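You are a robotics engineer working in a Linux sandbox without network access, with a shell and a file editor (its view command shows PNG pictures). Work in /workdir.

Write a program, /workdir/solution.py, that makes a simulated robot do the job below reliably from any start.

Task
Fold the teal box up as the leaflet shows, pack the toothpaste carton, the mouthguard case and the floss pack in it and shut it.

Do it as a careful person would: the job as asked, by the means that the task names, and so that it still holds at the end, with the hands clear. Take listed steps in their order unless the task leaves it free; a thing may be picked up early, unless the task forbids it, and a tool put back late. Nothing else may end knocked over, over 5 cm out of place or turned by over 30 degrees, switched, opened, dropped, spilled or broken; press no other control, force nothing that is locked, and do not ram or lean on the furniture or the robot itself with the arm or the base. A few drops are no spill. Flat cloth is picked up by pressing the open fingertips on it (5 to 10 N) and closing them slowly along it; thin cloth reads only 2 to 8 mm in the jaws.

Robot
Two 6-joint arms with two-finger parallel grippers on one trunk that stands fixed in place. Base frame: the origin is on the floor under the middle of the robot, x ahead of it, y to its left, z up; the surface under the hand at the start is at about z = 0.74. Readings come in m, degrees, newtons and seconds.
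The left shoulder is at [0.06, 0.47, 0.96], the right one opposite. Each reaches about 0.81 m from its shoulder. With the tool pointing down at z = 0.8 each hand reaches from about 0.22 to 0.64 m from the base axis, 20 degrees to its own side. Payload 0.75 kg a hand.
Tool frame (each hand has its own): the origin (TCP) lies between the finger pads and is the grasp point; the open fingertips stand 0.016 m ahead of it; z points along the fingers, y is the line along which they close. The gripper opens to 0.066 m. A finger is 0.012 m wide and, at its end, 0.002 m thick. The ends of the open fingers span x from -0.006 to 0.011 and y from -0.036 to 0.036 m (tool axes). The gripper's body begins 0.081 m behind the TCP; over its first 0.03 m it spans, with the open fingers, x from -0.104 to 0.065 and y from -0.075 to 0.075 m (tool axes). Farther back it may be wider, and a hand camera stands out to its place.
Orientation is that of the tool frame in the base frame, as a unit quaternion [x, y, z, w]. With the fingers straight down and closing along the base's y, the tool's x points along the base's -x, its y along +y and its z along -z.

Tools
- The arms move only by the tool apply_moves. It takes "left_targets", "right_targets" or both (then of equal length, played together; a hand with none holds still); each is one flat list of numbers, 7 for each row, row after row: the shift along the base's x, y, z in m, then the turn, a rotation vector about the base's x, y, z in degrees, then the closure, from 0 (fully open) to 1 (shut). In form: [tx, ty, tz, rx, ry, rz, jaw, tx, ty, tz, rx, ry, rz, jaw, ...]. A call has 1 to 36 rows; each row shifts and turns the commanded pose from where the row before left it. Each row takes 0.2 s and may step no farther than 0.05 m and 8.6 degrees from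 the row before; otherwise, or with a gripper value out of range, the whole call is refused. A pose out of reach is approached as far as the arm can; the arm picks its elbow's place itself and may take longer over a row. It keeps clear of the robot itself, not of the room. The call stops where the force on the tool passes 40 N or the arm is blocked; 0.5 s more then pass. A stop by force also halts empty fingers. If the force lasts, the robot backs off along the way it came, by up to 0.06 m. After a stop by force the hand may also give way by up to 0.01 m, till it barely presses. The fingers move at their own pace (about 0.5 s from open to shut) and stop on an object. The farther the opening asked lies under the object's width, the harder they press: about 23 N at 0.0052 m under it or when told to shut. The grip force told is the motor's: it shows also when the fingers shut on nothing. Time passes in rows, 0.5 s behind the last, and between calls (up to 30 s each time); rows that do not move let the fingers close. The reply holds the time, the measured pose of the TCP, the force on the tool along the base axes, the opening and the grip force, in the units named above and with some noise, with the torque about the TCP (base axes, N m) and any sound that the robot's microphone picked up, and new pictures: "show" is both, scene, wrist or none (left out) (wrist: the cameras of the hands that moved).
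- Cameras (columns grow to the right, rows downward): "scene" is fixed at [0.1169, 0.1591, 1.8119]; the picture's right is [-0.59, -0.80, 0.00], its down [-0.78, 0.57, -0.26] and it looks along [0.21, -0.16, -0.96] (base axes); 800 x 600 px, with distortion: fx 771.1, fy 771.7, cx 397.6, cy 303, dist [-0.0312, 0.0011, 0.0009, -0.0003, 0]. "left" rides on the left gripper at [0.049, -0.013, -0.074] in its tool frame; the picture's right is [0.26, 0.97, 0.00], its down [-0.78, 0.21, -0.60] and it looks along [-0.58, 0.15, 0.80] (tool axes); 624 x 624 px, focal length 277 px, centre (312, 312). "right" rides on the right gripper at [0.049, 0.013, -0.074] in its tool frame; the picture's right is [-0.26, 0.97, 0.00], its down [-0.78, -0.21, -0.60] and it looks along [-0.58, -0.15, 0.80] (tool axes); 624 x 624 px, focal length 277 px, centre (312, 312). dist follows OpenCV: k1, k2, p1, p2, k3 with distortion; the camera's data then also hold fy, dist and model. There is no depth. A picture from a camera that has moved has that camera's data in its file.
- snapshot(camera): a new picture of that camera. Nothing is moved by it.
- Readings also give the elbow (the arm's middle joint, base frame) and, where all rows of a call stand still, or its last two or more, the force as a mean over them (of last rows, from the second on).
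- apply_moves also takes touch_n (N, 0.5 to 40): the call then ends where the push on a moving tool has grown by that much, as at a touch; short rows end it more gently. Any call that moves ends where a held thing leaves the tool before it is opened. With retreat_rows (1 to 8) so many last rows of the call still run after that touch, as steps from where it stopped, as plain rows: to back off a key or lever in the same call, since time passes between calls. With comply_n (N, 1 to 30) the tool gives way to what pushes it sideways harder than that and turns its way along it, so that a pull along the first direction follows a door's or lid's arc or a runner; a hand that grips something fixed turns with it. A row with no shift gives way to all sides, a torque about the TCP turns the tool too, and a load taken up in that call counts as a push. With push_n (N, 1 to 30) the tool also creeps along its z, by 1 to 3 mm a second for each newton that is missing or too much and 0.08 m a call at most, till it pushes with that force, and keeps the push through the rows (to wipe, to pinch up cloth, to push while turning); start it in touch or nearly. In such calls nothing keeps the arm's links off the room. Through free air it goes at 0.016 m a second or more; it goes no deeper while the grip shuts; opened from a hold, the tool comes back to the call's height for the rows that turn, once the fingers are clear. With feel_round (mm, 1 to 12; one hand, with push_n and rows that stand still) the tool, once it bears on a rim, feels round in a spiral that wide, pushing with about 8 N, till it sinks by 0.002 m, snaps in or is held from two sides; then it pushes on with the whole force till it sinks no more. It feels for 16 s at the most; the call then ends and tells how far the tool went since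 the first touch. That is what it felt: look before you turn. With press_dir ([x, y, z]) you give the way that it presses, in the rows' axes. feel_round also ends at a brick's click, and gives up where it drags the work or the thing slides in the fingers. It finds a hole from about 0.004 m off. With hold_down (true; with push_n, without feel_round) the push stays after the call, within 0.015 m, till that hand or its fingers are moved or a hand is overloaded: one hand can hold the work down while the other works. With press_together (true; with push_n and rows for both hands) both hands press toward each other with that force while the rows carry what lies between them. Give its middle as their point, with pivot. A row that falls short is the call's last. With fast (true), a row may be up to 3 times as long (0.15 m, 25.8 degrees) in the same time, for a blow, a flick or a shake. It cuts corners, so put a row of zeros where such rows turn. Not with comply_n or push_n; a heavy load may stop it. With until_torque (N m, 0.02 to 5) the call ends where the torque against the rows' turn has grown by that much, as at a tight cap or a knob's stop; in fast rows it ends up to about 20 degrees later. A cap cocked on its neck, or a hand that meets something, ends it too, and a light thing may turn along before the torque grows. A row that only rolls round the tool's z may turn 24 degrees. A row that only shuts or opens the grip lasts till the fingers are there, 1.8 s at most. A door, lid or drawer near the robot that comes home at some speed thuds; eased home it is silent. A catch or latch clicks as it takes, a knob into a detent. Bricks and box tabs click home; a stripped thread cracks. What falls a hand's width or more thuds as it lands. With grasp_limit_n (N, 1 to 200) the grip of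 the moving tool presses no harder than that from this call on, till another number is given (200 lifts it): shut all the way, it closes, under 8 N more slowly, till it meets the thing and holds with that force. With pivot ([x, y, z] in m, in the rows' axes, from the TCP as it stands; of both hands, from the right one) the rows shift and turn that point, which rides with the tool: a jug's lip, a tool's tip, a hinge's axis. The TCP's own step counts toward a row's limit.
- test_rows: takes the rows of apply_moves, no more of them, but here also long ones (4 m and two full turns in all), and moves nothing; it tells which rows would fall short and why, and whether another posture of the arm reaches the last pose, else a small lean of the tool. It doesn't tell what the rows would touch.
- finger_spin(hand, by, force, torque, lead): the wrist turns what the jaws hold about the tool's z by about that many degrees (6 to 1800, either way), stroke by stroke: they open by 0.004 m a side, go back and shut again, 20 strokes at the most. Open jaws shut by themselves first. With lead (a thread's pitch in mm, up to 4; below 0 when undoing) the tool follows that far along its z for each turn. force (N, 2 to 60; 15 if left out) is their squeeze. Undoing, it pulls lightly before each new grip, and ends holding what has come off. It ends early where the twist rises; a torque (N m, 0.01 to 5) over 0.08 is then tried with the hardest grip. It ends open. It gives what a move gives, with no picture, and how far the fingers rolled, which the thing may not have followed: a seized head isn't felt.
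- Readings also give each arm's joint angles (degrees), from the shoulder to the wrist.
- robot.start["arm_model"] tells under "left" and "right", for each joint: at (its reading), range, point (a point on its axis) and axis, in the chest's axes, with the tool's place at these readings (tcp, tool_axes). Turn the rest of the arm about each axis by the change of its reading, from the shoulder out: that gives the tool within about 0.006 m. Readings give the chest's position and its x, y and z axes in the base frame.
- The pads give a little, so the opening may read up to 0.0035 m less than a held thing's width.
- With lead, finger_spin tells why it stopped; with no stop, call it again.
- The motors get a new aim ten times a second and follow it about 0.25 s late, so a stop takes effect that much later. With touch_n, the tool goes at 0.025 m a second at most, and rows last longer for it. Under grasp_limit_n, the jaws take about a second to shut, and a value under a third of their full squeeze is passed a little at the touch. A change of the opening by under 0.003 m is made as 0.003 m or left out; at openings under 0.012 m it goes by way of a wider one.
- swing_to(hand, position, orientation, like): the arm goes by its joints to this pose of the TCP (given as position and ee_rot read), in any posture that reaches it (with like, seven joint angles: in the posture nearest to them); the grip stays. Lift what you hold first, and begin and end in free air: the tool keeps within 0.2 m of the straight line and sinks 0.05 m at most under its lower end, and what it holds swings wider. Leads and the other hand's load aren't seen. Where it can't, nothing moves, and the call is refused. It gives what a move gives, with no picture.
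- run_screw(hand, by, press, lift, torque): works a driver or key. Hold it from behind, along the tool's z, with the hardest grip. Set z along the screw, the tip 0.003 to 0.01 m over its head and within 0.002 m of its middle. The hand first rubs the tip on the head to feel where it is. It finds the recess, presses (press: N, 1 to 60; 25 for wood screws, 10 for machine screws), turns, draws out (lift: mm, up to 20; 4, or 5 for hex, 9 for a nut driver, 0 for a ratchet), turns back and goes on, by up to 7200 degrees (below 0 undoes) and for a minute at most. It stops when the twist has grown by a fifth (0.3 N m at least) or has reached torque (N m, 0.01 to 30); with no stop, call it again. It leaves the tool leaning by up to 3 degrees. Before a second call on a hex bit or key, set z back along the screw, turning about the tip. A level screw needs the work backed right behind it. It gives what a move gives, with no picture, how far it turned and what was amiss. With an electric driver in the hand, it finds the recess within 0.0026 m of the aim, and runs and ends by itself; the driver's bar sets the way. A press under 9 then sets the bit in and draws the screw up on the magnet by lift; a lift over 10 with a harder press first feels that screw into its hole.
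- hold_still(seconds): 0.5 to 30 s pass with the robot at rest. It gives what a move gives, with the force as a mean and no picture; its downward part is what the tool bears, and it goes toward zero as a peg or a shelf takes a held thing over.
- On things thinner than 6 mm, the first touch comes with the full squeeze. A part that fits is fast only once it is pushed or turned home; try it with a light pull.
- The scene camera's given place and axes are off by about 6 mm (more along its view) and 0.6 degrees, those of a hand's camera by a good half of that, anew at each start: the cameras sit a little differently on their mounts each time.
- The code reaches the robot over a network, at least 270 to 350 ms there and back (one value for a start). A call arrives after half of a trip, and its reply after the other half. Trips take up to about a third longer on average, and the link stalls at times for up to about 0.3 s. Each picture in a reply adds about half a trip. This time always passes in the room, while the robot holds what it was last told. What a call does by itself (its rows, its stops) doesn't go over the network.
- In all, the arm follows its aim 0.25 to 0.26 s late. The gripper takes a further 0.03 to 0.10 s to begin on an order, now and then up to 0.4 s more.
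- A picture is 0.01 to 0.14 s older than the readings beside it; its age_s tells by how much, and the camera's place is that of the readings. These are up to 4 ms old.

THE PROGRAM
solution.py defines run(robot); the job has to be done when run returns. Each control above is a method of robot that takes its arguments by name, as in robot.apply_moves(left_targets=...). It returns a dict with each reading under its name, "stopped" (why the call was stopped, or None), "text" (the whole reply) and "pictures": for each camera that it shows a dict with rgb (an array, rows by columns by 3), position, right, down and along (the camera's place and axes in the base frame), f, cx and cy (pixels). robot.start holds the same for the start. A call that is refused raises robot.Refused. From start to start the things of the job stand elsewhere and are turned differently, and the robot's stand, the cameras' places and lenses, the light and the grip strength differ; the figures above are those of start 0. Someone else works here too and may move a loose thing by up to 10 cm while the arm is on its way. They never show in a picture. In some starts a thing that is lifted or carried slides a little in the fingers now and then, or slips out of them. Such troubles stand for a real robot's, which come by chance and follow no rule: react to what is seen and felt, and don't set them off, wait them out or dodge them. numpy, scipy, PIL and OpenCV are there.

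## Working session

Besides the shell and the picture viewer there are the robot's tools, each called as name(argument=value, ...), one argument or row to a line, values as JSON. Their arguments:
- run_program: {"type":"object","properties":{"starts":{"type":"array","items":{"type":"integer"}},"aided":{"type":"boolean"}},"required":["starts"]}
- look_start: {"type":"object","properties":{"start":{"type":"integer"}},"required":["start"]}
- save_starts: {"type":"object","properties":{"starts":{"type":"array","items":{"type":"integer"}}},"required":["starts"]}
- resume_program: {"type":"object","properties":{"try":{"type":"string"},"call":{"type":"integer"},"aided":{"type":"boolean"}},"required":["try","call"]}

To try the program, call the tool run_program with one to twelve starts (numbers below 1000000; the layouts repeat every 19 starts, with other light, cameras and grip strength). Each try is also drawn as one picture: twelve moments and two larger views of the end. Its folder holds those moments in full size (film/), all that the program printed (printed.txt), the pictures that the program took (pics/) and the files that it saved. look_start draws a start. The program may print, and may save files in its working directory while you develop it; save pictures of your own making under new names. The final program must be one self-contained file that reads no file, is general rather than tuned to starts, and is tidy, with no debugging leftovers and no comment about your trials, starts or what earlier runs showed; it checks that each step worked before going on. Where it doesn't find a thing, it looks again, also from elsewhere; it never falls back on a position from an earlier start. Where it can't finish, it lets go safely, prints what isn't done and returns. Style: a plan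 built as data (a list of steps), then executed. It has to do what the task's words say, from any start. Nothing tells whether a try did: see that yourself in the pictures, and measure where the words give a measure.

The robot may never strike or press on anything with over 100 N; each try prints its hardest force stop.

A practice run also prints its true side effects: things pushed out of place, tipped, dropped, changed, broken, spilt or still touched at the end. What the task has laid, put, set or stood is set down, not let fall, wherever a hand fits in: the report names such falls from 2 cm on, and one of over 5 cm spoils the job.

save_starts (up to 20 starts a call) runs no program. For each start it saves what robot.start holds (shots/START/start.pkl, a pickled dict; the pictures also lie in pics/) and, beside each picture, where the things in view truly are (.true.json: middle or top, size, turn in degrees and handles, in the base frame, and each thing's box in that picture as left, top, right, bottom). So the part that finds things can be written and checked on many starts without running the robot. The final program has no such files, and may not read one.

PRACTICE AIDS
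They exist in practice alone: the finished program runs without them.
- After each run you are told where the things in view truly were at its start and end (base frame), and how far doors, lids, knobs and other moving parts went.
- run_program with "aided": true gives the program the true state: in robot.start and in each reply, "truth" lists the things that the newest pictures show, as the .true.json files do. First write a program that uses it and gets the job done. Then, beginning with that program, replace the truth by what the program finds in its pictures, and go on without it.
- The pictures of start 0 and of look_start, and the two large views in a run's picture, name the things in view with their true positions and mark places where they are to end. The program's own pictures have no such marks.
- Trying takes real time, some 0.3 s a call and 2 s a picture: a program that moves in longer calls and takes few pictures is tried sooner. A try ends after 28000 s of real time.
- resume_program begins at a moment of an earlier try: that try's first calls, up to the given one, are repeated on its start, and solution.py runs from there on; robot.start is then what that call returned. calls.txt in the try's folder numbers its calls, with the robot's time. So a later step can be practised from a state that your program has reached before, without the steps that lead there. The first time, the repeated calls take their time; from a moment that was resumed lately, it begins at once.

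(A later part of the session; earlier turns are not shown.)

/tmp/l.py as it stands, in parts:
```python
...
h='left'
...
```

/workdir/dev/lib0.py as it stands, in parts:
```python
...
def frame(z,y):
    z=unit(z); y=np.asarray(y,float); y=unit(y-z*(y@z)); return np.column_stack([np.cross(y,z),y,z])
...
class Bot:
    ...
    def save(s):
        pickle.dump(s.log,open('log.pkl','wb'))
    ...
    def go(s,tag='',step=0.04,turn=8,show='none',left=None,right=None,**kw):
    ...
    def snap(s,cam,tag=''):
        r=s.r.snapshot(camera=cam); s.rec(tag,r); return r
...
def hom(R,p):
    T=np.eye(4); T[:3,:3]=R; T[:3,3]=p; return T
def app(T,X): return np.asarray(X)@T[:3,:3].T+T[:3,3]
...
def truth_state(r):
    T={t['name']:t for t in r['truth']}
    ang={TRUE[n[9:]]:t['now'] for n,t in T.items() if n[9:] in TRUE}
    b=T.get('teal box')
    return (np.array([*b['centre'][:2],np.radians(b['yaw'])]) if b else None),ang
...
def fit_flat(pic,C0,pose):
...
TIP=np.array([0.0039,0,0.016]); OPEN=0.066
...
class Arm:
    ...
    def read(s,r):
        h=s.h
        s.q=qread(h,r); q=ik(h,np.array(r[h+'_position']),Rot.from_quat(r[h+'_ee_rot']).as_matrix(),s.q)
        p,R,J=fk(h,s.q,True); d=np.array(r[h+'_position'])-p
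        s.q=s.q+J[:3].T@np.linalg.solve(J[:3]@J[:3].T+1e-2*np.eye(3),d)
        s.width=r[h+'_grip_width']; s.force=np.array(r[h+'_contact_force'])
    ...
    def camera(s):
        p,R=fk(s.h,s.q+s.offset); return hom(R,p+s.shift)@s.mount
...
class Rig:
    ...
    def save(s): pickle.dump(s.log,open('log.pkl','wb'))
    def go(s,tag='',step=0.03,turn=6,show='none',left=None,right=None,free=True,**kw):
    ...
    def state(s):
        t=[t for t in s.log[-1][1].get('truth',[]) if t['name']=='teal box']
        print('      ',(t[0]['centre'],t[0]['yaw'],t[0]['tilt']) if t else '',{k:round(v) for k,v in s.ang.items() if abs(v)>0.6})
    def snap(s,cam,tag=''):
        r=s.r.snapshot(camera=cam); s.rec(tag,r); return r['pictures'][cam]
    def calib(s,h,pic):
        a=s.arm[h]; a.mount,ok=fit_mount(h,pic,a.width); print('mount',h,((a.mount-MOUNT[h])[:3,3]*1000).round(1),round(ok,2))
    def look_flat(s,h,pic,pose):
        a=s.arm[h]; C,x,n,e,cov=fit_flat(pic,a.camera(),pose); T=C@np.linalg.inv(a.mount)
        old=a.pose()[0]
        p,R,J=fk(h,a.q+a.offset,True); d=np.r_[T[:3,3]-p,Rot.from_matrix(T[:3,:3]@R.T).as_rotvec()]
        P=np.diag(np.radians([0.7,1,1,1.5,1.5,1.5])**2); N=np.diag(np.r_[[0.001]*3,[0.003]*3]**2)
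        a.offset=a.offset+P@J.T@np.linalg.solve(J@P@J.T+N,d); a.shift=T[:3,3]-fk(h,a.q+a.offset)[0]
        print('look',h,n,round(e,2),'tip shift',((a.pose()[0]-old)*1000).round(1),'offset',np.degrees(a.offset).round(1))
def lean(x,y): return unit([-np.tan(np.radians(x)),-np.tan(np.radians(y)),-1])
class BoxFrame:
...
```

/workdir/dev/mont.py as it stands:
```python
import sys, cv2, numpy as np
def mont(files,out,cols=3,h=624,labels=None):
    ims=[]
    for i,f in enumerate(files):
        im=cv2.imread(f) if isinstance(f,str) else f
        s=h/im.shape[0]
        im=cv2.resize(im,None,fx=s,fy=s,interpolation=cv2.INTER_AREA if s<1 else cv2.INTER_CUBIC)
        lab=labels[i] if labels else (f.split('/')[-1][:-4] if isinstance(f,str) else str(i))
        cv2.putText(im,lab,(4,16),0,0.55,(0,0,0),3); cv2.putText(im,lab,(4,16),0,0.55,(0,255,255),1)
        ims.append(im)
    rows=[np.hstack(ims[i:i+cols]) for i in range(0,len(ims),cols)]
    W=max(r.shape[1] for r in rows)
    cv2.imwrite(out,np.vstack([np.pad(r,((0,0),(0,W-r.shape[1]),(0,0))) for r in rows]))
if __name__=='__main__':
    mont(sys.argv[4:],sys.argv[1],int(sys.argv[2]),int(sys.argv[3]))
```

View /workdir/v/a.png

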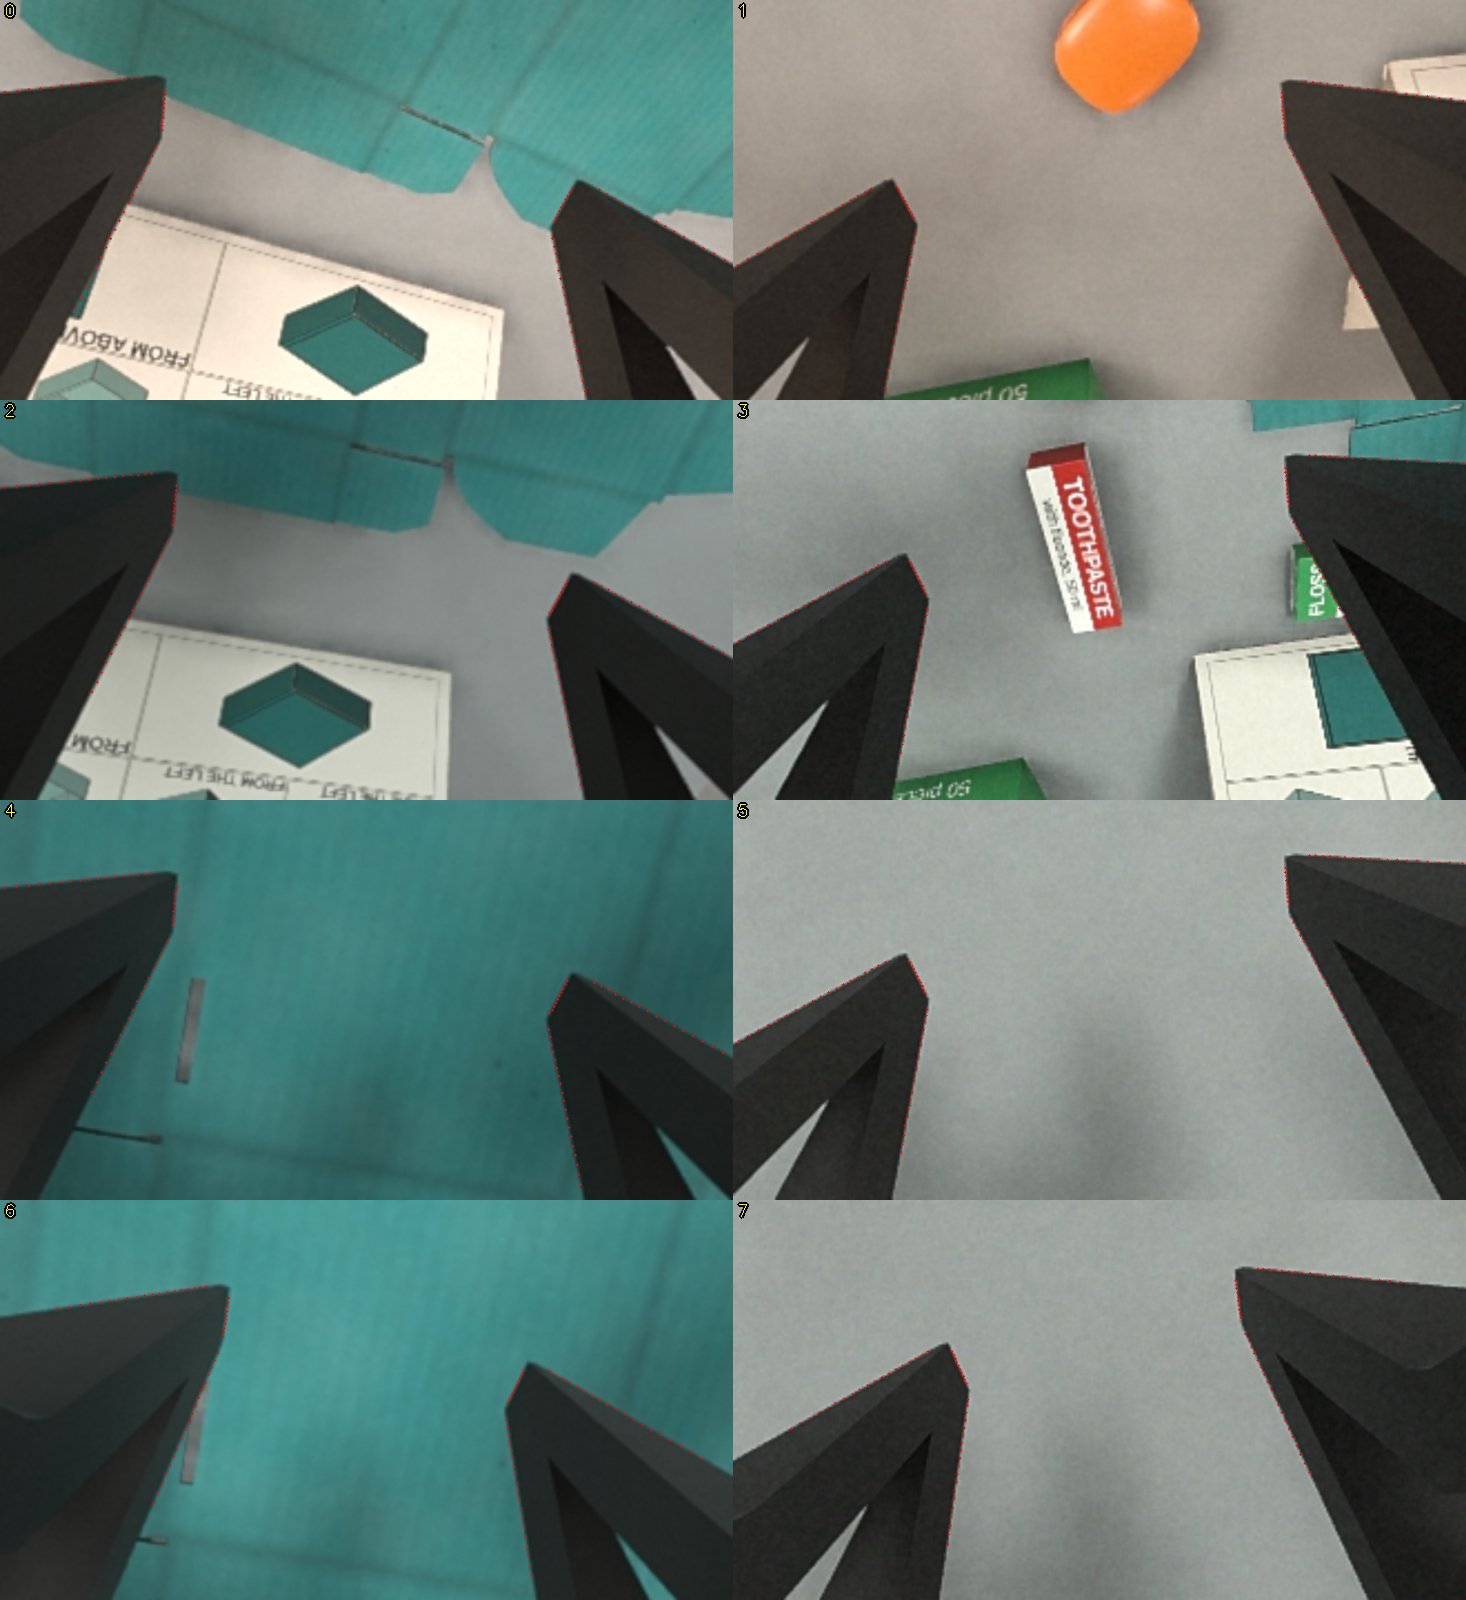

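```bash
cd /workdir; cat > dev/m.sh <<'E'
#!/bin/bash
# m.sh run cols height name...
r=$(ls -d /workdir/runs/$1* | head -1); c=$2; h=$3; shift 3; f=""
for n in "$@"; do f="$f $r/pics/$n.png"; done
python3 /workdir/dev/mont.py /workdir/v/a.png $c $h $f
E
chmod +x dev/m.sh; dev/m.sh 007 3 450 002_left 005_left 006_left 007_left 008_left 009_left
```

```text
(no output)
```

View /workdir/v/a.png

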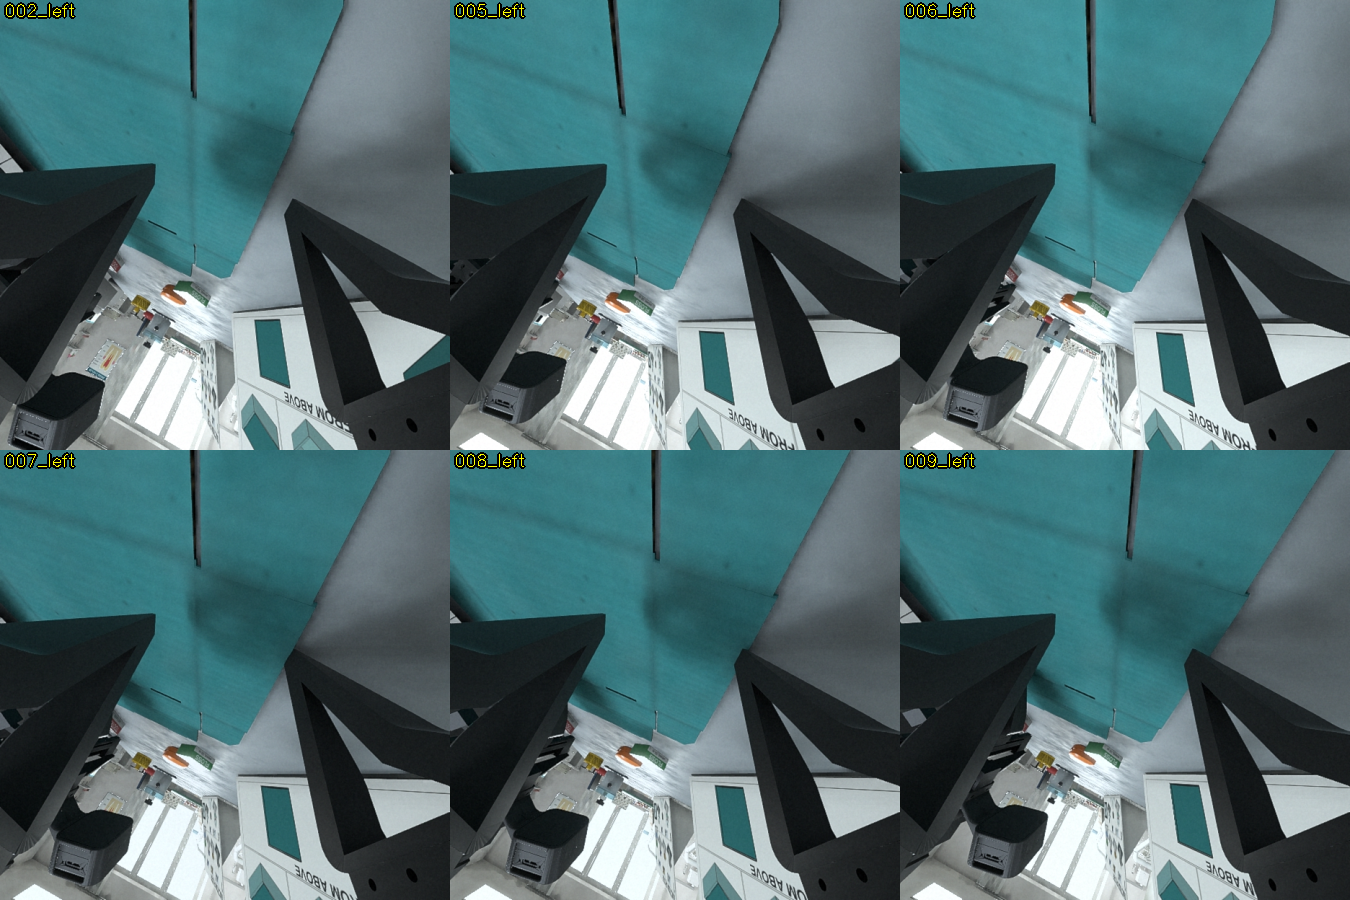

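```bash
cd /workdir/dev; python3 - <<'E'
s=open('arm.py').read()
s=s.replace("""print(f"{tag:10s} {h[0]} t={r['time_s']:.0f} tip={(p*1000).round(1)} err={((p-g)*1000).round(1)} rot={np.degrees(Rot.from_matrix(R@G.T).magnitude()):.1f} F={a.force} w={a.width} q={np.degrees(a.q).round().astype(int)}\"""",
"""print(f"{tag:7s} {h[0]} err={((p-g)*1000).round(1)} F={a.force.round().astype(int)} w={a.width*1000:.1f}\"""")
s=s.replace("print('look',h,n,round(e,2),'tip shift',((a.pose()[0]-old)*1000).round(1),'offset',np.degrees(a.offset).round(1))","print('look',h,n,round(e,2),((a.pose()[0]-old)*1000).round(1))")
s=s.replace("(t[0]['centre'],t[0]['yaw'],t[0]['tilt']) if t else ''","' '.join(map(str,(*t[0]['centre'],t[0]['yaw'],t[0]['tilt']))) if t else ''")
open('arm.py','w').write(s)
E
cat base0.py kin.py model.py fit0.py arm.py > lib0.py
cat > p6.py <<'E'
def run(robot):
    b=Rig(robot)
    try:
        pose=b.tpose; B=BoxFrame(pose)
        for h in('left','right'): b.calib(h,robot.start['pictures'][h])
        RR=frame(lean(-10,-30),[0,1,0]); RL=frame(lean(28,25),[1,0,0])
        off=lambda p,R,k: np.array(p)+k*R[:,1]
        Y=30
        r=b.go('over',right=[B([-20,Y,90],RR,0)],left=[B(off([152,Y,90],RL,-33),RL,0)],show='wrist')
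        for h in('left','right'): b.look_flat(h,r['pictures'][h],pose)
        r=b.go('near',right=[B([-20,Y,40],RR,1)],left=[B(off([152,Y,20],RL,-33),RL,0)],step=0.015,show='wrist')
        for h in('left','right'): b.look_flat(h,r['pictures'][h],pose)
        b.go('near',right=[B([-20,Y,10],RR,1)],left=[B(off([152,Y,8],RL,-33),RL,0)],step=0.01)
        b.go('hold',right=[B([-20,Y,-4],RR,1)],left=[B(off([152,Y,2],RL,-33),RL,0)],step=0.004,free=False,show='wrist')
        def arc(a,r=53,y=Y): return B(off([86.5+r*np.cos(np.radians(a)),y,2+r*np.sin(np.radians(a))],RL,-33),RL)
        b.go('edge',left=[B(off([130,Y,2],RL,-33),RL)],step=0.003,free=False,show='wrist')
        for a in(5,10,20,35,50):
            b.go(f'a{a}',left=[arc(a,42)],step=0.003,free=False,show='wrist')
        b.go('back',left=[arc(35,45),arc(20,60),arc(20,80)],step=0.01,free=False,show='both')
    finally:
        b.save()
E
cat lib0.py p6.py > ../solution.py
```

```text
(no output)
```

run_program(
  starts=[17],
  aided=true,
)

```text
start 17: the program ran to its end; ended at 24 s after 11 calls; force stops 0; side effects: wj kit is still touched; picture: runs/008_start17/film.png
truly, at the start (base frame, m): teal box middle [0.3, 0.05, 0.741], turned 7.0 degrees; toothpaste carton middle [0.227, -0.228, 0.753], turned 95.0 degrees; teal box inside top [0.3, 0.051, 0.743], turned 7.0 degrees; mouthguard case middle [0.385, -0.273, 0.752], turned -102.0 degrees; floss pack middle [0.417, -0.183, 0.75], turned -33.0 degrees; teal box right side middle [0.412, 0.064, 0.741], turned to -0.0 degrees (shut 90.0, open 0.0); teal box front wall middle [0.313, -0.053, 0.741], turned to -0.0 degrees (shut 90.0, open 0.0); teal box right front ear middle [0.425, -0.038, 0.741], turned to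 -0.0 degrees (shut 90.0, open 0.0); teal box back wall middle [0.287, 0.152, 0.741], turned to -0.0 degrees (shut 90.0, open 0.0); teal box right back ear middle [0.399, 0.166, 0.741], turned to 0.0 degrees (shut 90.0, open 0.0); teal box wall top middle [0.317, -0.082, 0.741], turned to -0.0 degrees (shut 90.0, open 0.0); teal box left side middle [0.188, 0.035, 0.741], turned to -0.0 degrees (shut 90.0, open 0.0); teal box inner wall middle [0.321, -0.112, 0.741], turned to -0.0 degrees (shut 90.0, open 0.0); teal box left front ear middle [0.201, -0.066, 0.741], turned to -0.0 degrees (shut 90.0, open 0.0); teal box left back ear middle [0.175, 0.137, 0.741], turned to 0.0 degrees (shut 90.0, open 0.0); teal box lid middle [0.275, 0.249, 0.741], turned to 0.0 degrees (shut 90.0, open 0.0)
truly, at the end (base frame, m): teal box middle [0.293, 0.057, 0.741], turned 7.0 degrees; toothpaste carton middle [0.227, -0.228, 0.753], turned 95.0 degrees; teal box inside top [0.293, 0.058, 0.743], turned 7.0 degrees; mouthguard case middle [0.385, -0.273, 0.752], turned -102.0 degrees; floss pack middle [0.417, -0.183, 0.75], turned -33.0 degrees; teal box right side middle [0.406, 0.071, 0.742], turned to 0.0 degrees (shut 90.0, open 0.0); teal box back wall middle [0.28, 0.159, 0.741], turned to 0.0 degrees (shut 90.0, open 0.0); teal box right back ear middle [0.392, 0.173, 0.742], turned to 0.0 degrees (shut 90.0, open 0.0); teal box left side middle [0.181, 0.042, 0.742], turned to 0.0 degrees (shut 90.0, open 0.0); teal box left back ear middle [0.168, 0.144, 0.742], turned to 0.0 degrees (shut 90.0, open 0.0); teal box front wall middle [0.307, -0.046, 0.742], turned to 0.0 degrees (shut 90.0, open 0.0); teal box right front ear middle [0.419, -0.031, 0.742], turned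 to 0.0 degrees (shut 90.0, open 0.0); teal box wall top middle [0.31, -0.075, 0.742], turned to -0.0 degrees (shut 90.0, open 0.0); teal box left front ear middle [0.194, -0.059, 0.742], turned to 0.0 degrees (shut 90.0, open 0.0); teal box lid middle [0.268, 0.256, 0.741], turned to -0.0 degrees (shut 90.0, open 0.0); teal box inner wall middle [0.314, -0.105, 0.742], turned to -0.0 degrees (shut 90.0, open 0.0)
truly, parts that move: teal box right side turns from 90 (shut) to 0 (open) degrees: -0 at the start, -0 to 8.3 on the way, 0 at the end; teal box front wall turns from 90 (shut) to 0 (open) degrees: -0 at the start, -0 to -0 on the way, 0 at the end; teal box right front ear turns from 90 (shut) to 0 (open) degrees: -0 at the start, -0 to -0 on the way, 0 at the end; teal box back wall turns from 90 (shut) to 0 (open) degrees: -0 at the start, -0 to -0 on the way, 0 at the end; teal box right back ear turns from 90 (shut) to 0 (open) degrees: 0 at the start, 0 to 0 on the way, 0 at the end; teal box wall top turns from 90 (shut) to 0 (open) degrees: -0 at the start, -0 to -0 on the way, -0 at the end; teal box left side turns from 90 (shut) to 0 (open) degrees: -0 at the start, -0 to -0 on the way, 0 at the end; teal box inner wall turns from 90 (shut) to 0 (open) degrees: -0 at the start, -0 to -0 on the way, -0 at the end
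mount left [-2.   1.   3.8] 0.99
mount right [ 1.2  2.5 -1.7] 1.0
over    l err=[-0.3  0.4 -2.3] F=[-15   8   2] w=66.0
over    r err=[-0.3  0.  -0.4] F=[ -6 -13   4] w=66.0
       0.3 0.05 0.741 7.0 0 {}
look left 126 0.11 [ 2.1 -3.   3.5]
look right 166 0.12 [ 3.1 -3.6  2.8]
near    l err=[ 1.1 -1.9  1.7] F=[-9  7  5] w=66.0
near    r err=[0.9 1.2 1. ] F=[0 1 5] w=0.0
       0.3 0.05 0.741 7.0 0 {}
look left 109 0.07 [-0.9  2.6  1.3]
look right 87 0.11 [-2.8  5.7 -1.1]
near    l err=[-0.1  0.5 -0.8] F=[-10   8   5] w=66.0
near    r err=[ 0.  -1.3 -1.1] F=[2 2 5] w=0.0
       0.3 0.05 0.741 7.0 0 {}
hold    l err=[0.3 0.1 3.1] F=[-10   9   8] w=65.5
hold    r err=[1.7 2.7 8.2] F=[ -4 -13  11] w=0.0
       0.301 0.053 0.741 7.0 0 {}
edge    l err=[7.4 3.7 2.6] F=[11 -3 -4] w=66.0
       0.298 0.055 0.741 7.0 0 {}
a5      l err=[4.9 4.8 0. ] F=[15 -5 -7] w=66.0
       0.295 0.056 0.741 7.0 0 {'far': 1}
a10     l err=[ 4.6  5.3 -2.3] F=[10 -4 -8] w=66.0
       0.294 0.056 0.741 7.0 0 {'far': 2}
a20     l err=[ 5.9  5.4 -4. ] F=[ 18  -8 -10] w=66.0
       0.294 0.056 0.741 7.0 0 {'far': 8}
a35     l err=[-1.7  1.8 -3.1] F=[13 -8 -8] w=66.0
       0.293 0.056 0.741 7.0 0 {}
a50     l err=[-1.   0.7 -2.5] F=[ 14 -10  -8] w=66.0
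       0.293 0.056 0.741 7.0 0 {}
back    l err=[-1.6  0.5 -0.5] F=[-15   8   4] w=66.0
       0.293 0.057 0.741 7.0 0 {}
```

```bash
cd /workdir; python3 - <<'E'
import cv2,glob,numpy as np
fs=sorted(glob.glob('runs/008_start17/pics/*_left.png'))[3:9]
ims=[cv2.resize(cv2.imread(f)[200:380,320:500],None,fx=2.5,fy=2.5,interpolation=cv2.INTER_CUBIC) for f in fs]
cv2.imwrite('v/a.png',np.vstack([np.hstack(ims[:3]),np.hstack(ims[3:])]))
print(fs)
E
```

```text
['runs/008_start17/pics/005_left.png', 'runs/008_start17/pics/006_left.png', 'runs/008_start17/pics/008_left.png', 'runs/008_start17/pics/009_left.png', 'runs/008_start17/pics/010_left.png', 'runs/008_start17/pics/011_left.png']
```

View /workdir/v/a.png

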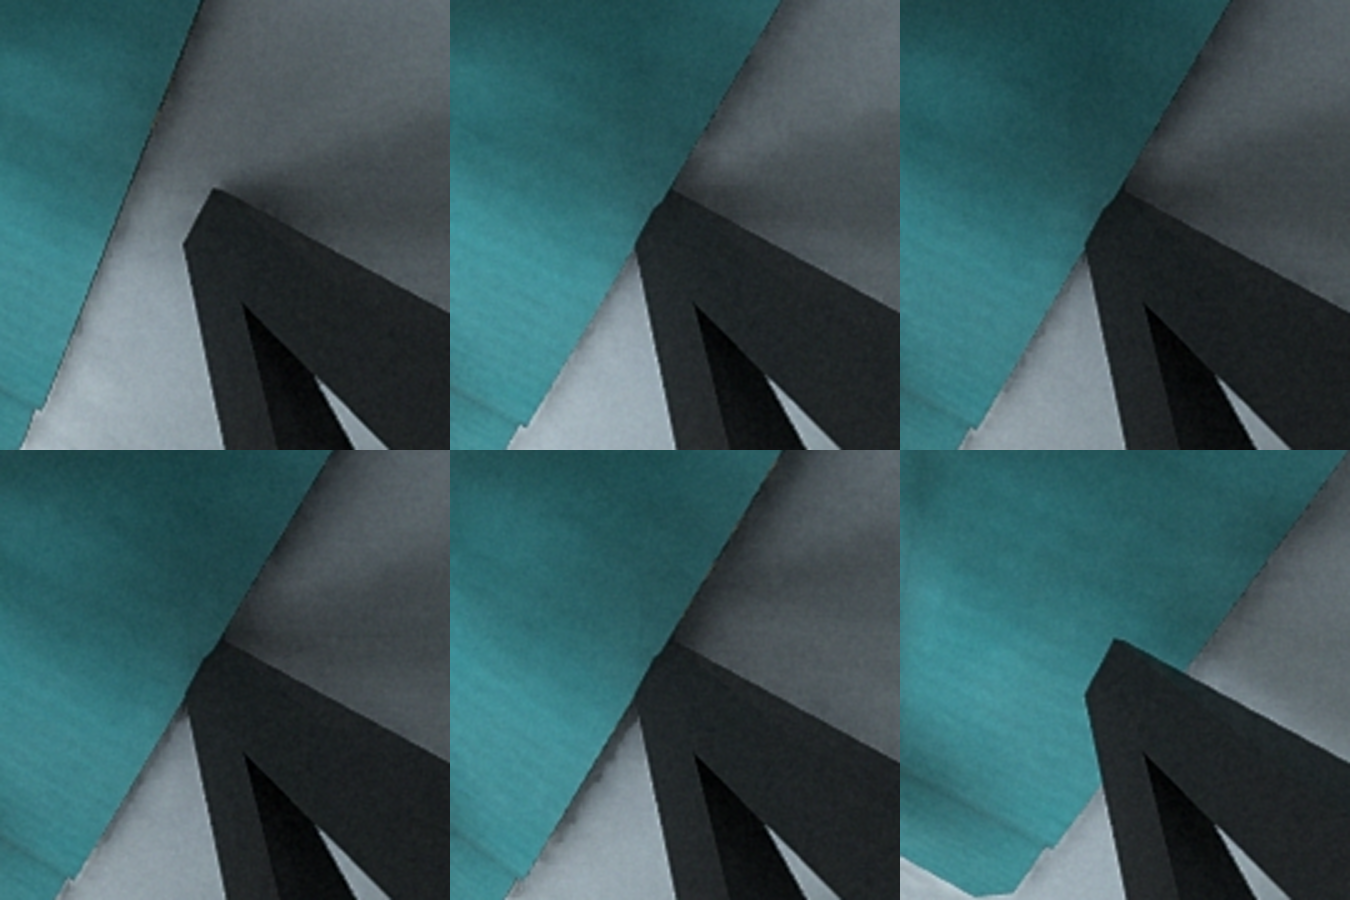

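```bash
cd /workdir/dev; cat > p7.py <<'E'
def run(robot):
    b=Rig(robot)
    try:
        pose=b.tpose; B=BoxFrame(pose)
        for h in('left','right'): b.calib(h,robot.start['pictures'][h])
        Y=20
        def at(x,z,tilt,w=66,j=None):
            R=frame(lean(-tilt,0),[1,0,0]); return B(np.array([x,Y,z])+w/2*R[:,1],R,j)
        r=b.go('over',left=[at(78,80,-2,j=0)],show='wrist')
        b.look_flat('left',r['pictures']['left'],pose)
        r=b.go('near',left=[at(78,25,-2)],step=0.015,show='wrist')
        b.look_flat('left',r['pictures']['left'],pose)
        b.go('near',left=[at(78,10,-2)],step=0.01)
        b.go('press',left=[at(78,-4,-2)],step=0.004,free=False,show='wrist')
        b.go('pinch',left=[at(78,-4,-2,61,1)],free=False,show='wrist',grasp_limit_n=5)
        for a in(10,20,30,40,50):
            b.go(f'a{a}',left=[at(78,-4,t,61) for t in(a-5,a)],free=False,show='wrist')
        b.go('open',left=[at(78,-4,50,66,0)],free=False,show='wrist')
        b.go('up',left=[at(78,60,50,66,0)],free=False,show='both')
        robot.hold_still(seconds=10); b.snap('scene'); b.state()
    finally:
        b.save()
E
cat lib0.py p7.py > ../solution.py
```

```text
(no output)
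```

run_program(
  starts=[17],
  aided=true,
)

```text
start 17: the program ran to its end; ended at 32 s after 14 calls; force stops 0; side effects: none; picture: runs/009_start17/film.png
truly, at the start (base frame, m): teal box middle [0.3, 0.05, 0.741], turned 7.0 degrees; toothpaste carton middle [0.227, -0.228, 0.753], turned 95.0 degrees; teal box inside top [0.3, 0.051, 0.743], turned 7.0 degrees; mouthguard case middle [0.385, -0.273, 0.752], turned -102.0 degrees; floss pack middle [0.417, -0.183, 0.75], turned -33.0 degrees; teal box right side middle [0.412, 0.064, 0.741], turned to -0.0 degrees (shut 90.0, open 0.0); teal box front wall middle [0.313, -0.053, 0.741], turned to -0.0 degrees (shut 90.0, open 0.0); teal box right front ear middle [0.425, -0.038, 0.741], turned to -0.0 degrees (shut 90.0, open 0.0); teal box back wall middle [0.287, 0.152, 0.741], turned to -0.0 degrees (shut 90.0, open 0.0); teal box right back ear middle [0.399, 0.166, 0.741], turned to 0.0 degrees (shut 90.0, open 0.0); teal box wall top middle [0.317, -0.082, 0.741], turned to -0.0 degrees (shut 90.0, open 0.0); teal box left side middle [0.188, 0.035, 0.741], turned to -0.0 degrees (shut 90.0, open 0.0); teal box inner wall middle [0.321, -0.112, 0.741], turned to -0.0 degrees (shut 90.0, open 0.0); teal box left front ear middle [0.201, -0.066, 0.741], turned to -0.0 degrees (shut 90.0, open 0.0); teal box left back ear middle [0.175, 0.137, 0.741], turned to 0.0 degrees (shut 90.0, open 0.0); teal box lid middle [0.275, 0.249, 0.741], turned to 0.0 degrees (shut 90.0, open 0.0)
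truly, at the end (base frame, m): teal box middle [0.307, 0.047, 0.742], turned 8.0 degrees; toothpaste carton middle [0.227, -0.228, 0.753], turned 95.0 degrees; mouthguard case middle [0.385, -0.273, 0.752], turned -102.0 degrees; floss pack middle [0.417, -0.183, 0.75], turned -33.0 degrees; teal box right side middle [0.419, 0.062, 0.742], turned to 0.0 degrees (shut 90.0, open 0.0); teal box right back ear middle [0.405, 0.163, 0.742], turned to 0.0 degrees (shut 90.0, open 0.0); teal box back wall middle [0.293, 0.149, 0.742], turned to -0.0 degrees (shut 90.0, open 0.0); teal box right front ear middle [0.433, -0.04, 0.742], turned to 0.0 degrees (shut 90.0, open 0.0); teal box front wall middle [0.321, -0.056, 0.742], turned to 0.0 degrees (shut 90.0, open 0.0); teal box wall top middle [0.325, -0.085, 0.742], turned to 0.0 degrees (shut 90.0, open 0.0); teal box right lid wing middle [0.38, 0.263, 0.742], turned to 0.0 degrees (shut 90.0, open 0.0); teal box left side middle [0.195, 0.031, 0.742], turned to 0.0 degrees (shut 90.0, open 0.0); teal box lid middle [0.28, 0.246, 0.741], turned to 0.0 degrees (shut 90.0, open 0.0); teal box inner wall middle [0.329, -0.115, 0.742], turned to 0.0 degrees (shut 90.0, open 0.0); teal box left back ear middle [0.181, 0.133, 0.742], turned to 0.0 degrees (shut 90.0, open 0.0); teal box left front ear middle [0.209, -0.07, 0.742], turned to 0.0 degrees (shut 90.0, open 0.0)
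truly, parts that move: teal box right side turns from 90 (shut) to 0 (open) degrees: -0 at the start, -0 to 5 on the way, 0 at the end; teal box front wall turns from 90 (shut) to 0 (open) degrees: -0 at the start, -0 to -0 on the way, 0 at the end; teal box right front ear turns from 90 (shut) to 0 (open) degrees: -0 at the start, -0 to -0 on the way, 0 at the end; teal box back wall turns from 90 (shut) to 0 (open) degrees: -0 at the start, -0 to -0 on the way, -0 at the end; teal box right back ear turns from 90 (shut) to 0 (open) degrees: 0 at the start, 0 to 0 on the way, 0 at the end; teal box wall top turns from 90 (shut) to 0 (open) degrees: -0 at the start, -0 to -0 on the way, 0 at the end; teal box left side turns from 90 (shut) to 0 (open) degrees: -0 at the start, -0 to -0 on the way, 0 at the end; teal box inner wall turns from 90 (shut) to 0 (open) degrees: -0 at the start, -0 to -0 on the way, 0 at the end
mount left [-2.   1.   3.8] 0.99
mount right [ 1.2  2.5 -1.7] 1.0
over    l err=[-0.2  0.7 -1.1] F=[ 2 -2  5] w=66.0
       0.3 0.05 0.741 7.0 0 {}
look left 107 0.08 [-1.7 -2.6  2.1]
near    l err=[ 0.6 -0.2  0.9] F=[-11  12   3] w=66.0
       0.3 0.05 0.741 7.0 0 {}
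look left 106 0.09 [-0.3  1.2  0.6]
near    l err=[ 1.4 -1.7  0.7] F=[-2  4  3] w=66.0
       0.3 0.05 0.741 7.0 0 {}
press   l err=[ 0.4 -1.8  8.9] F=[-4  4 16] w=66.0
       0.3 0.049 0.741 7.0 0 {}
pinch   l err=[ 1.6 -2.3  8.9] F=[ 12 -12   2] w=61.4
       0.302 0.049 0.741 7.0 0 {}
a10     l err=[ 0.9 -1.8  8.8] F=[  8 -11   1] w=60.2
       0.302 0.049 0.742 7.0 0 {'far': 5}
a20     l err=[-2.  -2.8  4.6] F=[  5 -10  -2] w=29.2
       0.31 0.048 0.742 8.0 0 {}
a30     l err=[-2.2  1.3 -3.2] F=[  7 -13  -7] w=6.3
       0.31 0.048 0.742 8.0 0 {}
a40     l err=[-1.7  1.9 -2.4] F=[ 2 -1  4] w=0.0
       0.31 0.048 0.742 8.0 0 {}
a50     l err=[-2.3  1.5 -2.4] F=[ 1 -2  4] w=0.0
       0.31 0.048 0.742 8.0 0 {}
open    l err=[5.2 2.2 8.9] F=[0 4 2] w=64.3
       0.309 0.047 0.741 8.0 0 {}
up      l err=[-1.1  3.1 -4.7] F=[  6 -12  -7] w=66.0
       0.307 0.047 0.742 8.0 0 {}
       0.307 0.047 0.742 8.0 0 {}
```

```bash
cd /workdir; cat > dev/an.py <<'E'
import sys,glob
exec(open('/workdir/dev/lib0.py').read())
def load(run):
    return pickle.load(open(glob.glob(f'/workdir/runs/{run}*')[0]+'/log.pkl','rb'))
def arm_of(d):
    a=Arm.__new__(Arm); a.__dict__=d; return a
E
python3 - <<'E'
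exec(open('/workdir/dev/an.py').read())
L=load('009'); ims=[]
for tag,r,A in L[1:]:
    if 'left' in r.get('pictures',{}):
        a=arm_of(A['left']); pose,ang=truth_state(r); pic=r['pictures']['left']
        C,x,n,e,cov=fit_flat(pic,a.camera(),pose); T=C@np.linalg.inv(a.mount); B=np.linalg.inv(BoxFrame(pose).T)
        T2=hom(a.pose()[1],a.pose()[0]-a.pose()[1]@TIP)
        w=a.width/2
        f=lambda T:(app(B@T,[[0.0039,-w,0.016],[0.0039,w,0.016]])*1000).round(1).ravel()
        print(tag,n,round(e,2),f(T),f(T2),r['left_finger_force'],r['left_moment'])
        if tag in('near','press','pinch','a10','a20','a30'): ims.append(cv2.resize(pic['rgb'][130:430,130:480,::-1],None,fx=1.3,fy=1.3))
cv2.imwrite('v/a.png',np.vstack([np.hstack(ims[:3]),np.hstack(ims[3:6])]))
E
```

```text
over 107 0.08 [ 75.9  17.8  81.3 141.9  18.8  78.3] [ 77.9  20.7  78.8 143.9  20.8  76.6] 0.1 [0.22, 0.18, 0.01]
near 106 0.09 [ 78.3  21.4  26.5 144.3  20.5  24.3] [ 78.5  19.8  26.  144.5  19.6  23.5] 0.1 [0.19, 0.28, 0.1]
press 103 0.13 [ 77.2  18.4   4.  143.2  18.4   1.6] [ 78.3  19.2   4.9 144.3  19.    2.6] 0.1 [0.3, 0.76, -0.09]
pinch 99 0.14 [ 77.2  18.3   4.2 138.6  18.4   2.2] [ 77.3  18.8   4.8 138.6  18.7   2.8] 6.5 [0.26, 0.33, -0.03]
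a10 86 0.25 [ 79.4  15.   -4.3 139.4  14.6   0.8] [ 77.2  19.3   4.9 136.5  19.3  15.4] 0.4 [0.25, 0.47, 0.1]
a20 85 0.15 [ 82.2  16.8   4.4 109.6  16.5  14.5] [ 81.3  19.2   6.  108.8  18.7  16. ] 0.1 [0.24, 0.17, 0.13]
a30 55 0.21 [86.  41.7  9.7 91.5 41.6 12.7] [90.4 23.1  6.5 95.9 23.1  9.6] 0.0 [0.27, 0.03, 0.22]
a40 29 0.15 [90.2 23.7 13.2 90.2 23.7 13.2] [90.7 23.7 13.2 90.7 23.7 13.2] 3.0 [-0.22, 0.17, -0.13]
a50 30 0.09 [85.5 21.  16.5 85.5 21.  16.5] [86.2 23.4 16.9 86.2 23.4 16.9] 2.7 [-0.2, 0.27, -0.12]
open 110 0.11 [ 77.5  21.2   4.2 117.6  21.4  54.5] [ 76.2  24.1   5.3 116.8  23.8  55.1] 0.1 [0.27, -0.22, 0.12]
up 103 0.13 [ 73.6  23.   50.6 115.9  22.8 101.2] [ 71.   25.9  55.4 113.8  25.1 105.7] 0.0 [-0.17, 0.1, -0.24]
```

View /workdir/v/a.png

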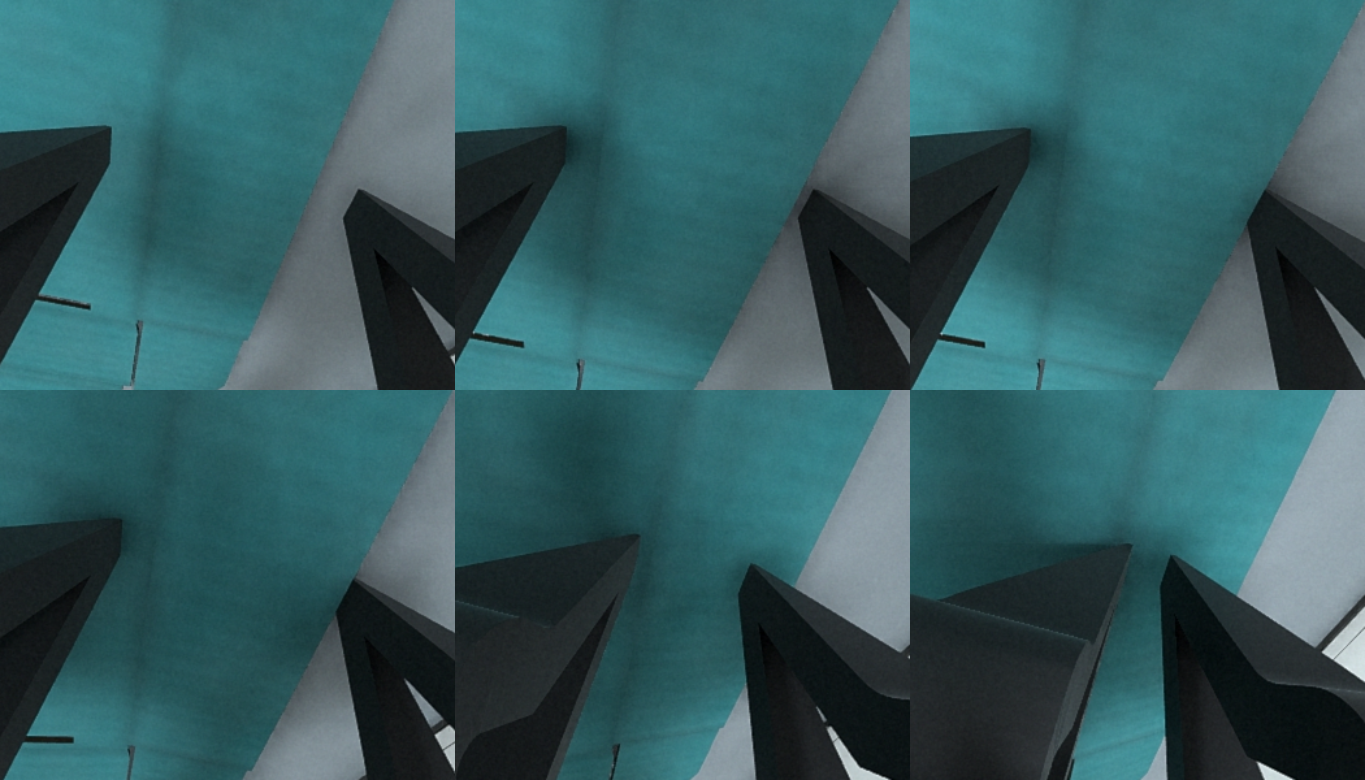

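```bash
cd /workdir/dev; cat > p7.py <<'E'
def run(robot):
    b=Rig(robot)
    try:
        for h in('left','right'): b.calib(h,robot.start['pictures'][h])
        Y=20
        for lim,jaw,t0,t1,dz in[(10,1,-3,25,-6),(200,1-56/66,-3,25,-6),(200,1-52/66,-3,25,-10),(4,1,-4,25,-6)]:
            print('=====',lim,jaw,t0,t1,dz)
            pose=b.tpose; B=BoxFrame(pose)
            def at(x,z,tilt,w=66,j=None):
                R=frame(lean(-tilt,0),[1,0,0]); return B(np.array([x,Y,z])+w/2*R[:,1],R,j)
            r=b.go('over',left=[at(78,60,t0,j=0)],show='wrist')
            b.look_flat('left',r['pictures']['left'],pose)
            r=b.go('near',left=[at(78,15,t0)],step=0.015,show='wrist')
            b.look_flat('left',r['pictures']['left'],pose)
            b.go('press',left=[at(78,dz,t0)],step=0.004,free=False)
            b.go('pinch',left=[at(78,dz,t0,61,jaw)],free=False,show='wrist',grasp_limit_n=lim); print(b.last['left_finger_force'])
            b.go(f'tilt',left=[at(78,dz,t,61) for t in np.linspace(t0,t1,5)[1:]],turn=8,free=False,show='wrist'); print(b.last['left_finger_force'])
            if b.ang['far']>10:
                b.go(f'tilt',left=[at(78,dz,t,59) for t in np.linspace(t1,52,5)[1:]],turn=8,free=False,show='wrist'); print(b.last['left_finger_force'])
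                b.go('open',left=[at(78,dz,52,66,0)],free=False,show='wrist')
                b.go('up',left=[at(78,60,52,66,0)],free=False,show='both')
                robot.hold_still(seconds=10); b.snap('scene'); b.state()
                if b.ang['far']>2: break
            b.go('up',left=[at(78,40,t1,66,0)],free=False,show='wrist')
    finally:
        b.save()
E
cat lib0.py p7.py > ../solution.py
```

```text
(no output)
```

run_program(
  starts=[17],
  aided=true,
)

```text
start 17: the program ran to its end; ended at 27 s after 10 calls; force stops 0; side effects: none; picture: runs/010_start17/film.png
truly, at the start (base frame, m): teal box middle [0.3, 0.05, 0.741], turned 7.0 degrees; toothpaste carton middle [0.227, -0.228, 0.753], turned 95.0 degrees; teal box inside top [0.3, 0.051, 0.743], turned 7.0 degrees; mouthguard case middle [0.385, -0.273, 0.752], turned -102.0 degrees; floss pack middle [0.417, -0.183, 0.75], turned -33.0 degrees; teal box right side middle [0.412, 0.064, 0.741], turned to -0.0 degrees (shut 90.0, open 0.0); teal box front wall middle [0.313, -0.053, 0.741], turned to -0.0 degrees (shut 90.0, open 0.0); teal box right front ear middle [0.425, -0.038, 0.741], turned to -0.0 degrees (shut 90.0, open 0.0); teal box back wall middle [0.287, 0.152, 0.741], turned to -0.0 degrees (shut 90.0, open 0.0); teal box right back ear middle [0.399, 0.166, 0.741], turned to 0.0 degrees (shut 90.0, open 0.0); teal box wall top middle [0.317, -0.082, 0.741], turned to -0.0 degrees (shut 90.0, open 0.0); teal box left side middle [0.188, 0.035, 0.741], turned to -0.0 degrees (shut 90.0, open 0.0); teal box inner wall middle [0.321, -0.112, 0.741], turned to -0.0 degrees (shut 90.0, open 0.0); teal box left front ear middle [0.201, -0.066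, 0.741], turned to -0.0 degrees (shut 90.0, open 0.0); teal box left back ear middle [0.175, 0.137, 0.741], turned to 0.0 degrees (shut 90.0, open 0.0); teal box lid middle [0.275, 0.249, 0.741], turned to 0.0 degrees (shut 90.0, open 0.0)
truly, at the end (base frame, m): teal box middle [0.295, 0.05, 0.742], turned 7.0 degrees; toothpaste carton middle [0.227, -0.228, 0.753], turned 95.0 degrees; mouthguard case middle [0.385, -0.273, 0.752], turned -102.0 degrees; floss pack middle [0.417, -0.183, 0.75], turned -33.0 degrees; teal box right side middle [0.405, 0.063, 0.751], turned to 20.0 degrees (shut 90.0, open 0.0); teal box right back ear middle [0.393, 0.164, 0.751], turned to 0.0 degrees (shut 90.0, open 0.0); teal box right front ear middle [0.417, -0.039, 0.751], turned to 0.0 degrees (shut 90.0, open 0.0); teal box back wall middle [0.283, 0.152, 0.742], turned to -0.0 degrees (shut 90.0, open 0.0); teal box front wall middle [0.307, -0.053, 0.742], turned to 0.0 degrees (shut 90.0, open 0.0); teal box wall top middle [0.31, -0.083, 0.742], turned to -0.0 degrees (shut 90.0, open 0.0); teal box right lid wing middle [0.372, 0.265, 0.742], turned to 0.0 degrees (shut 90.0, open 0.0); teal box inner wall middle [0.314, -0.112, 0.742], turned to -0.0 degrees (shut 90.0, open 0.0); teal box lid middle [0.271, 0.25, 0.741], turned to 0.0 degrees (shut 90.0, open 0.0); teal box left side middle [0.182, 0.036, 0.742], turned to 0.0 degrees (shut 90.0, open 0.0); teal box left back ear middle [0.17, 0.138, 0.742], turned to 0.0 degrees (shut 90.0, open 0.0); leaflet middle [0.631, -0.005, 0.873], turned -101.0 degrees
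truly, parts that move: teal box right side turns from 90 (shut) to 0 (open) degrees: -0 at the start, -0 to 54.3 on the way, 20 at the end; teal box front wall turns from 90 (shut) to 0 (open) degrees: -0 at the start, -0 to 0.1 on the way, 0 at the end; teal box right front ear turns from 90 (shut) to 0 (open) degrees: -0 at the start, -0 to -0 on the way, 0 at the end; teal box back wall turns from 90 (shut) to 0 (open) degrees: -0 at the start, -0 to 0.1 on the way, -0 at the end; teal box right back ear turns from 90 (shut) to 0 (open) degrees: 0 at the start, 0 to 0 on the way, 0 at the end; teal box wall top turns from 90 (shut) to 0 (open) degrees: -0 at the start, -0 to -0 on the way, -0 at the end; teal box left side turns from 90 (shut) to 0 (open) degrees: -0 at the start, -0 to -0 on the way, 0 at the end; teal box inner wall turns from 90 (shut) to 0 (open) degrees: -0 at the start, -0 to -0 on the way, -0 at the end
mount left [-2.   1.   3.8] 0.99
mount right [ 1.2  2.5 -1.7] 1.0
===== 10 1 -3 25 -6
over    l err=[ 0.5  0.3 -0.9] F=[-10  10   3] w=66.0
       0.3 0.05 0.741 7.0 0 {}
look left 111 0.09 [-1.9 -1.1  1.5]
near    l err=[-0.  -0.1  0.5] F=[-11  12   3] w=66.0
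       0.3 0.05 0.741 7.0 0 {}
look left 105 0.1 [-0.2 -0.8  1.8]
press   l err=[ 1.6 -0.5 11.7] F=[-1  1 21] w=64.3
       0.3 0.05 0.742 7.0 0 {}
pinch   l err=[ 3.9 -2.7 12.4] F=[0 1 2] w=53.0
       0.3 0.048 0.742 7.0 0 {}
2.5
tilt    l err=[ 4.5 -3.1 10.4] F=[ 6 -9  3] w=47.9
       0.298 0.048 0.741 6.0 0 {'far': 28}
10.0
tilt    l err=[ 5.5 -3.4 10.8] F=[ 4 -4 11] w=46.9
       0.298 0.048 0.741 6.0 0 {'far': 54}
10.3
open    l err=[ 7.3 -0.9 12.5] F=[ 4 -8  1] w=64.3
       0.298 0.049 0.741 7.0 0 {'far': 20}
up      l err=[ 2.1  2.6 -2. ] F=[  5 -12  -7] w=66.0
       0.295 0.05 0.742 7.0 0 {'far': 20}
       0.295 0.05 0.742 7.0 0 {'far': 20}
```

```bash
cd /workdir; ls runs/010_start17/pics/*.png | xargs -n1 basename | tr '\n' ' '; python3 - <<'E'
exec(open('/workdir/dev/an.py').read())
L=load('010'); ims=[]
for tag,r,A in L[1:]:
    if 'left' in r.get('pictures',{}) and tag!='over':
        ims.append(cv2.resize(r['pictures']['left']['rgb'][100:450,130:480,::-1],None,fx=1.3,fy=1.3))
cv2.imwrite('v/a.png',np.vstack([np.hstack(ims[:3]),np.hstack(ims[3:6])]))
E
```

```text
000_left.png 000_right.png 000_scene.png 001_left.png 002_left.png 005_left.png 006_left.png 008_left.png 009_left.png 010_left.png 010_scene.png 013_scene.png 
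```

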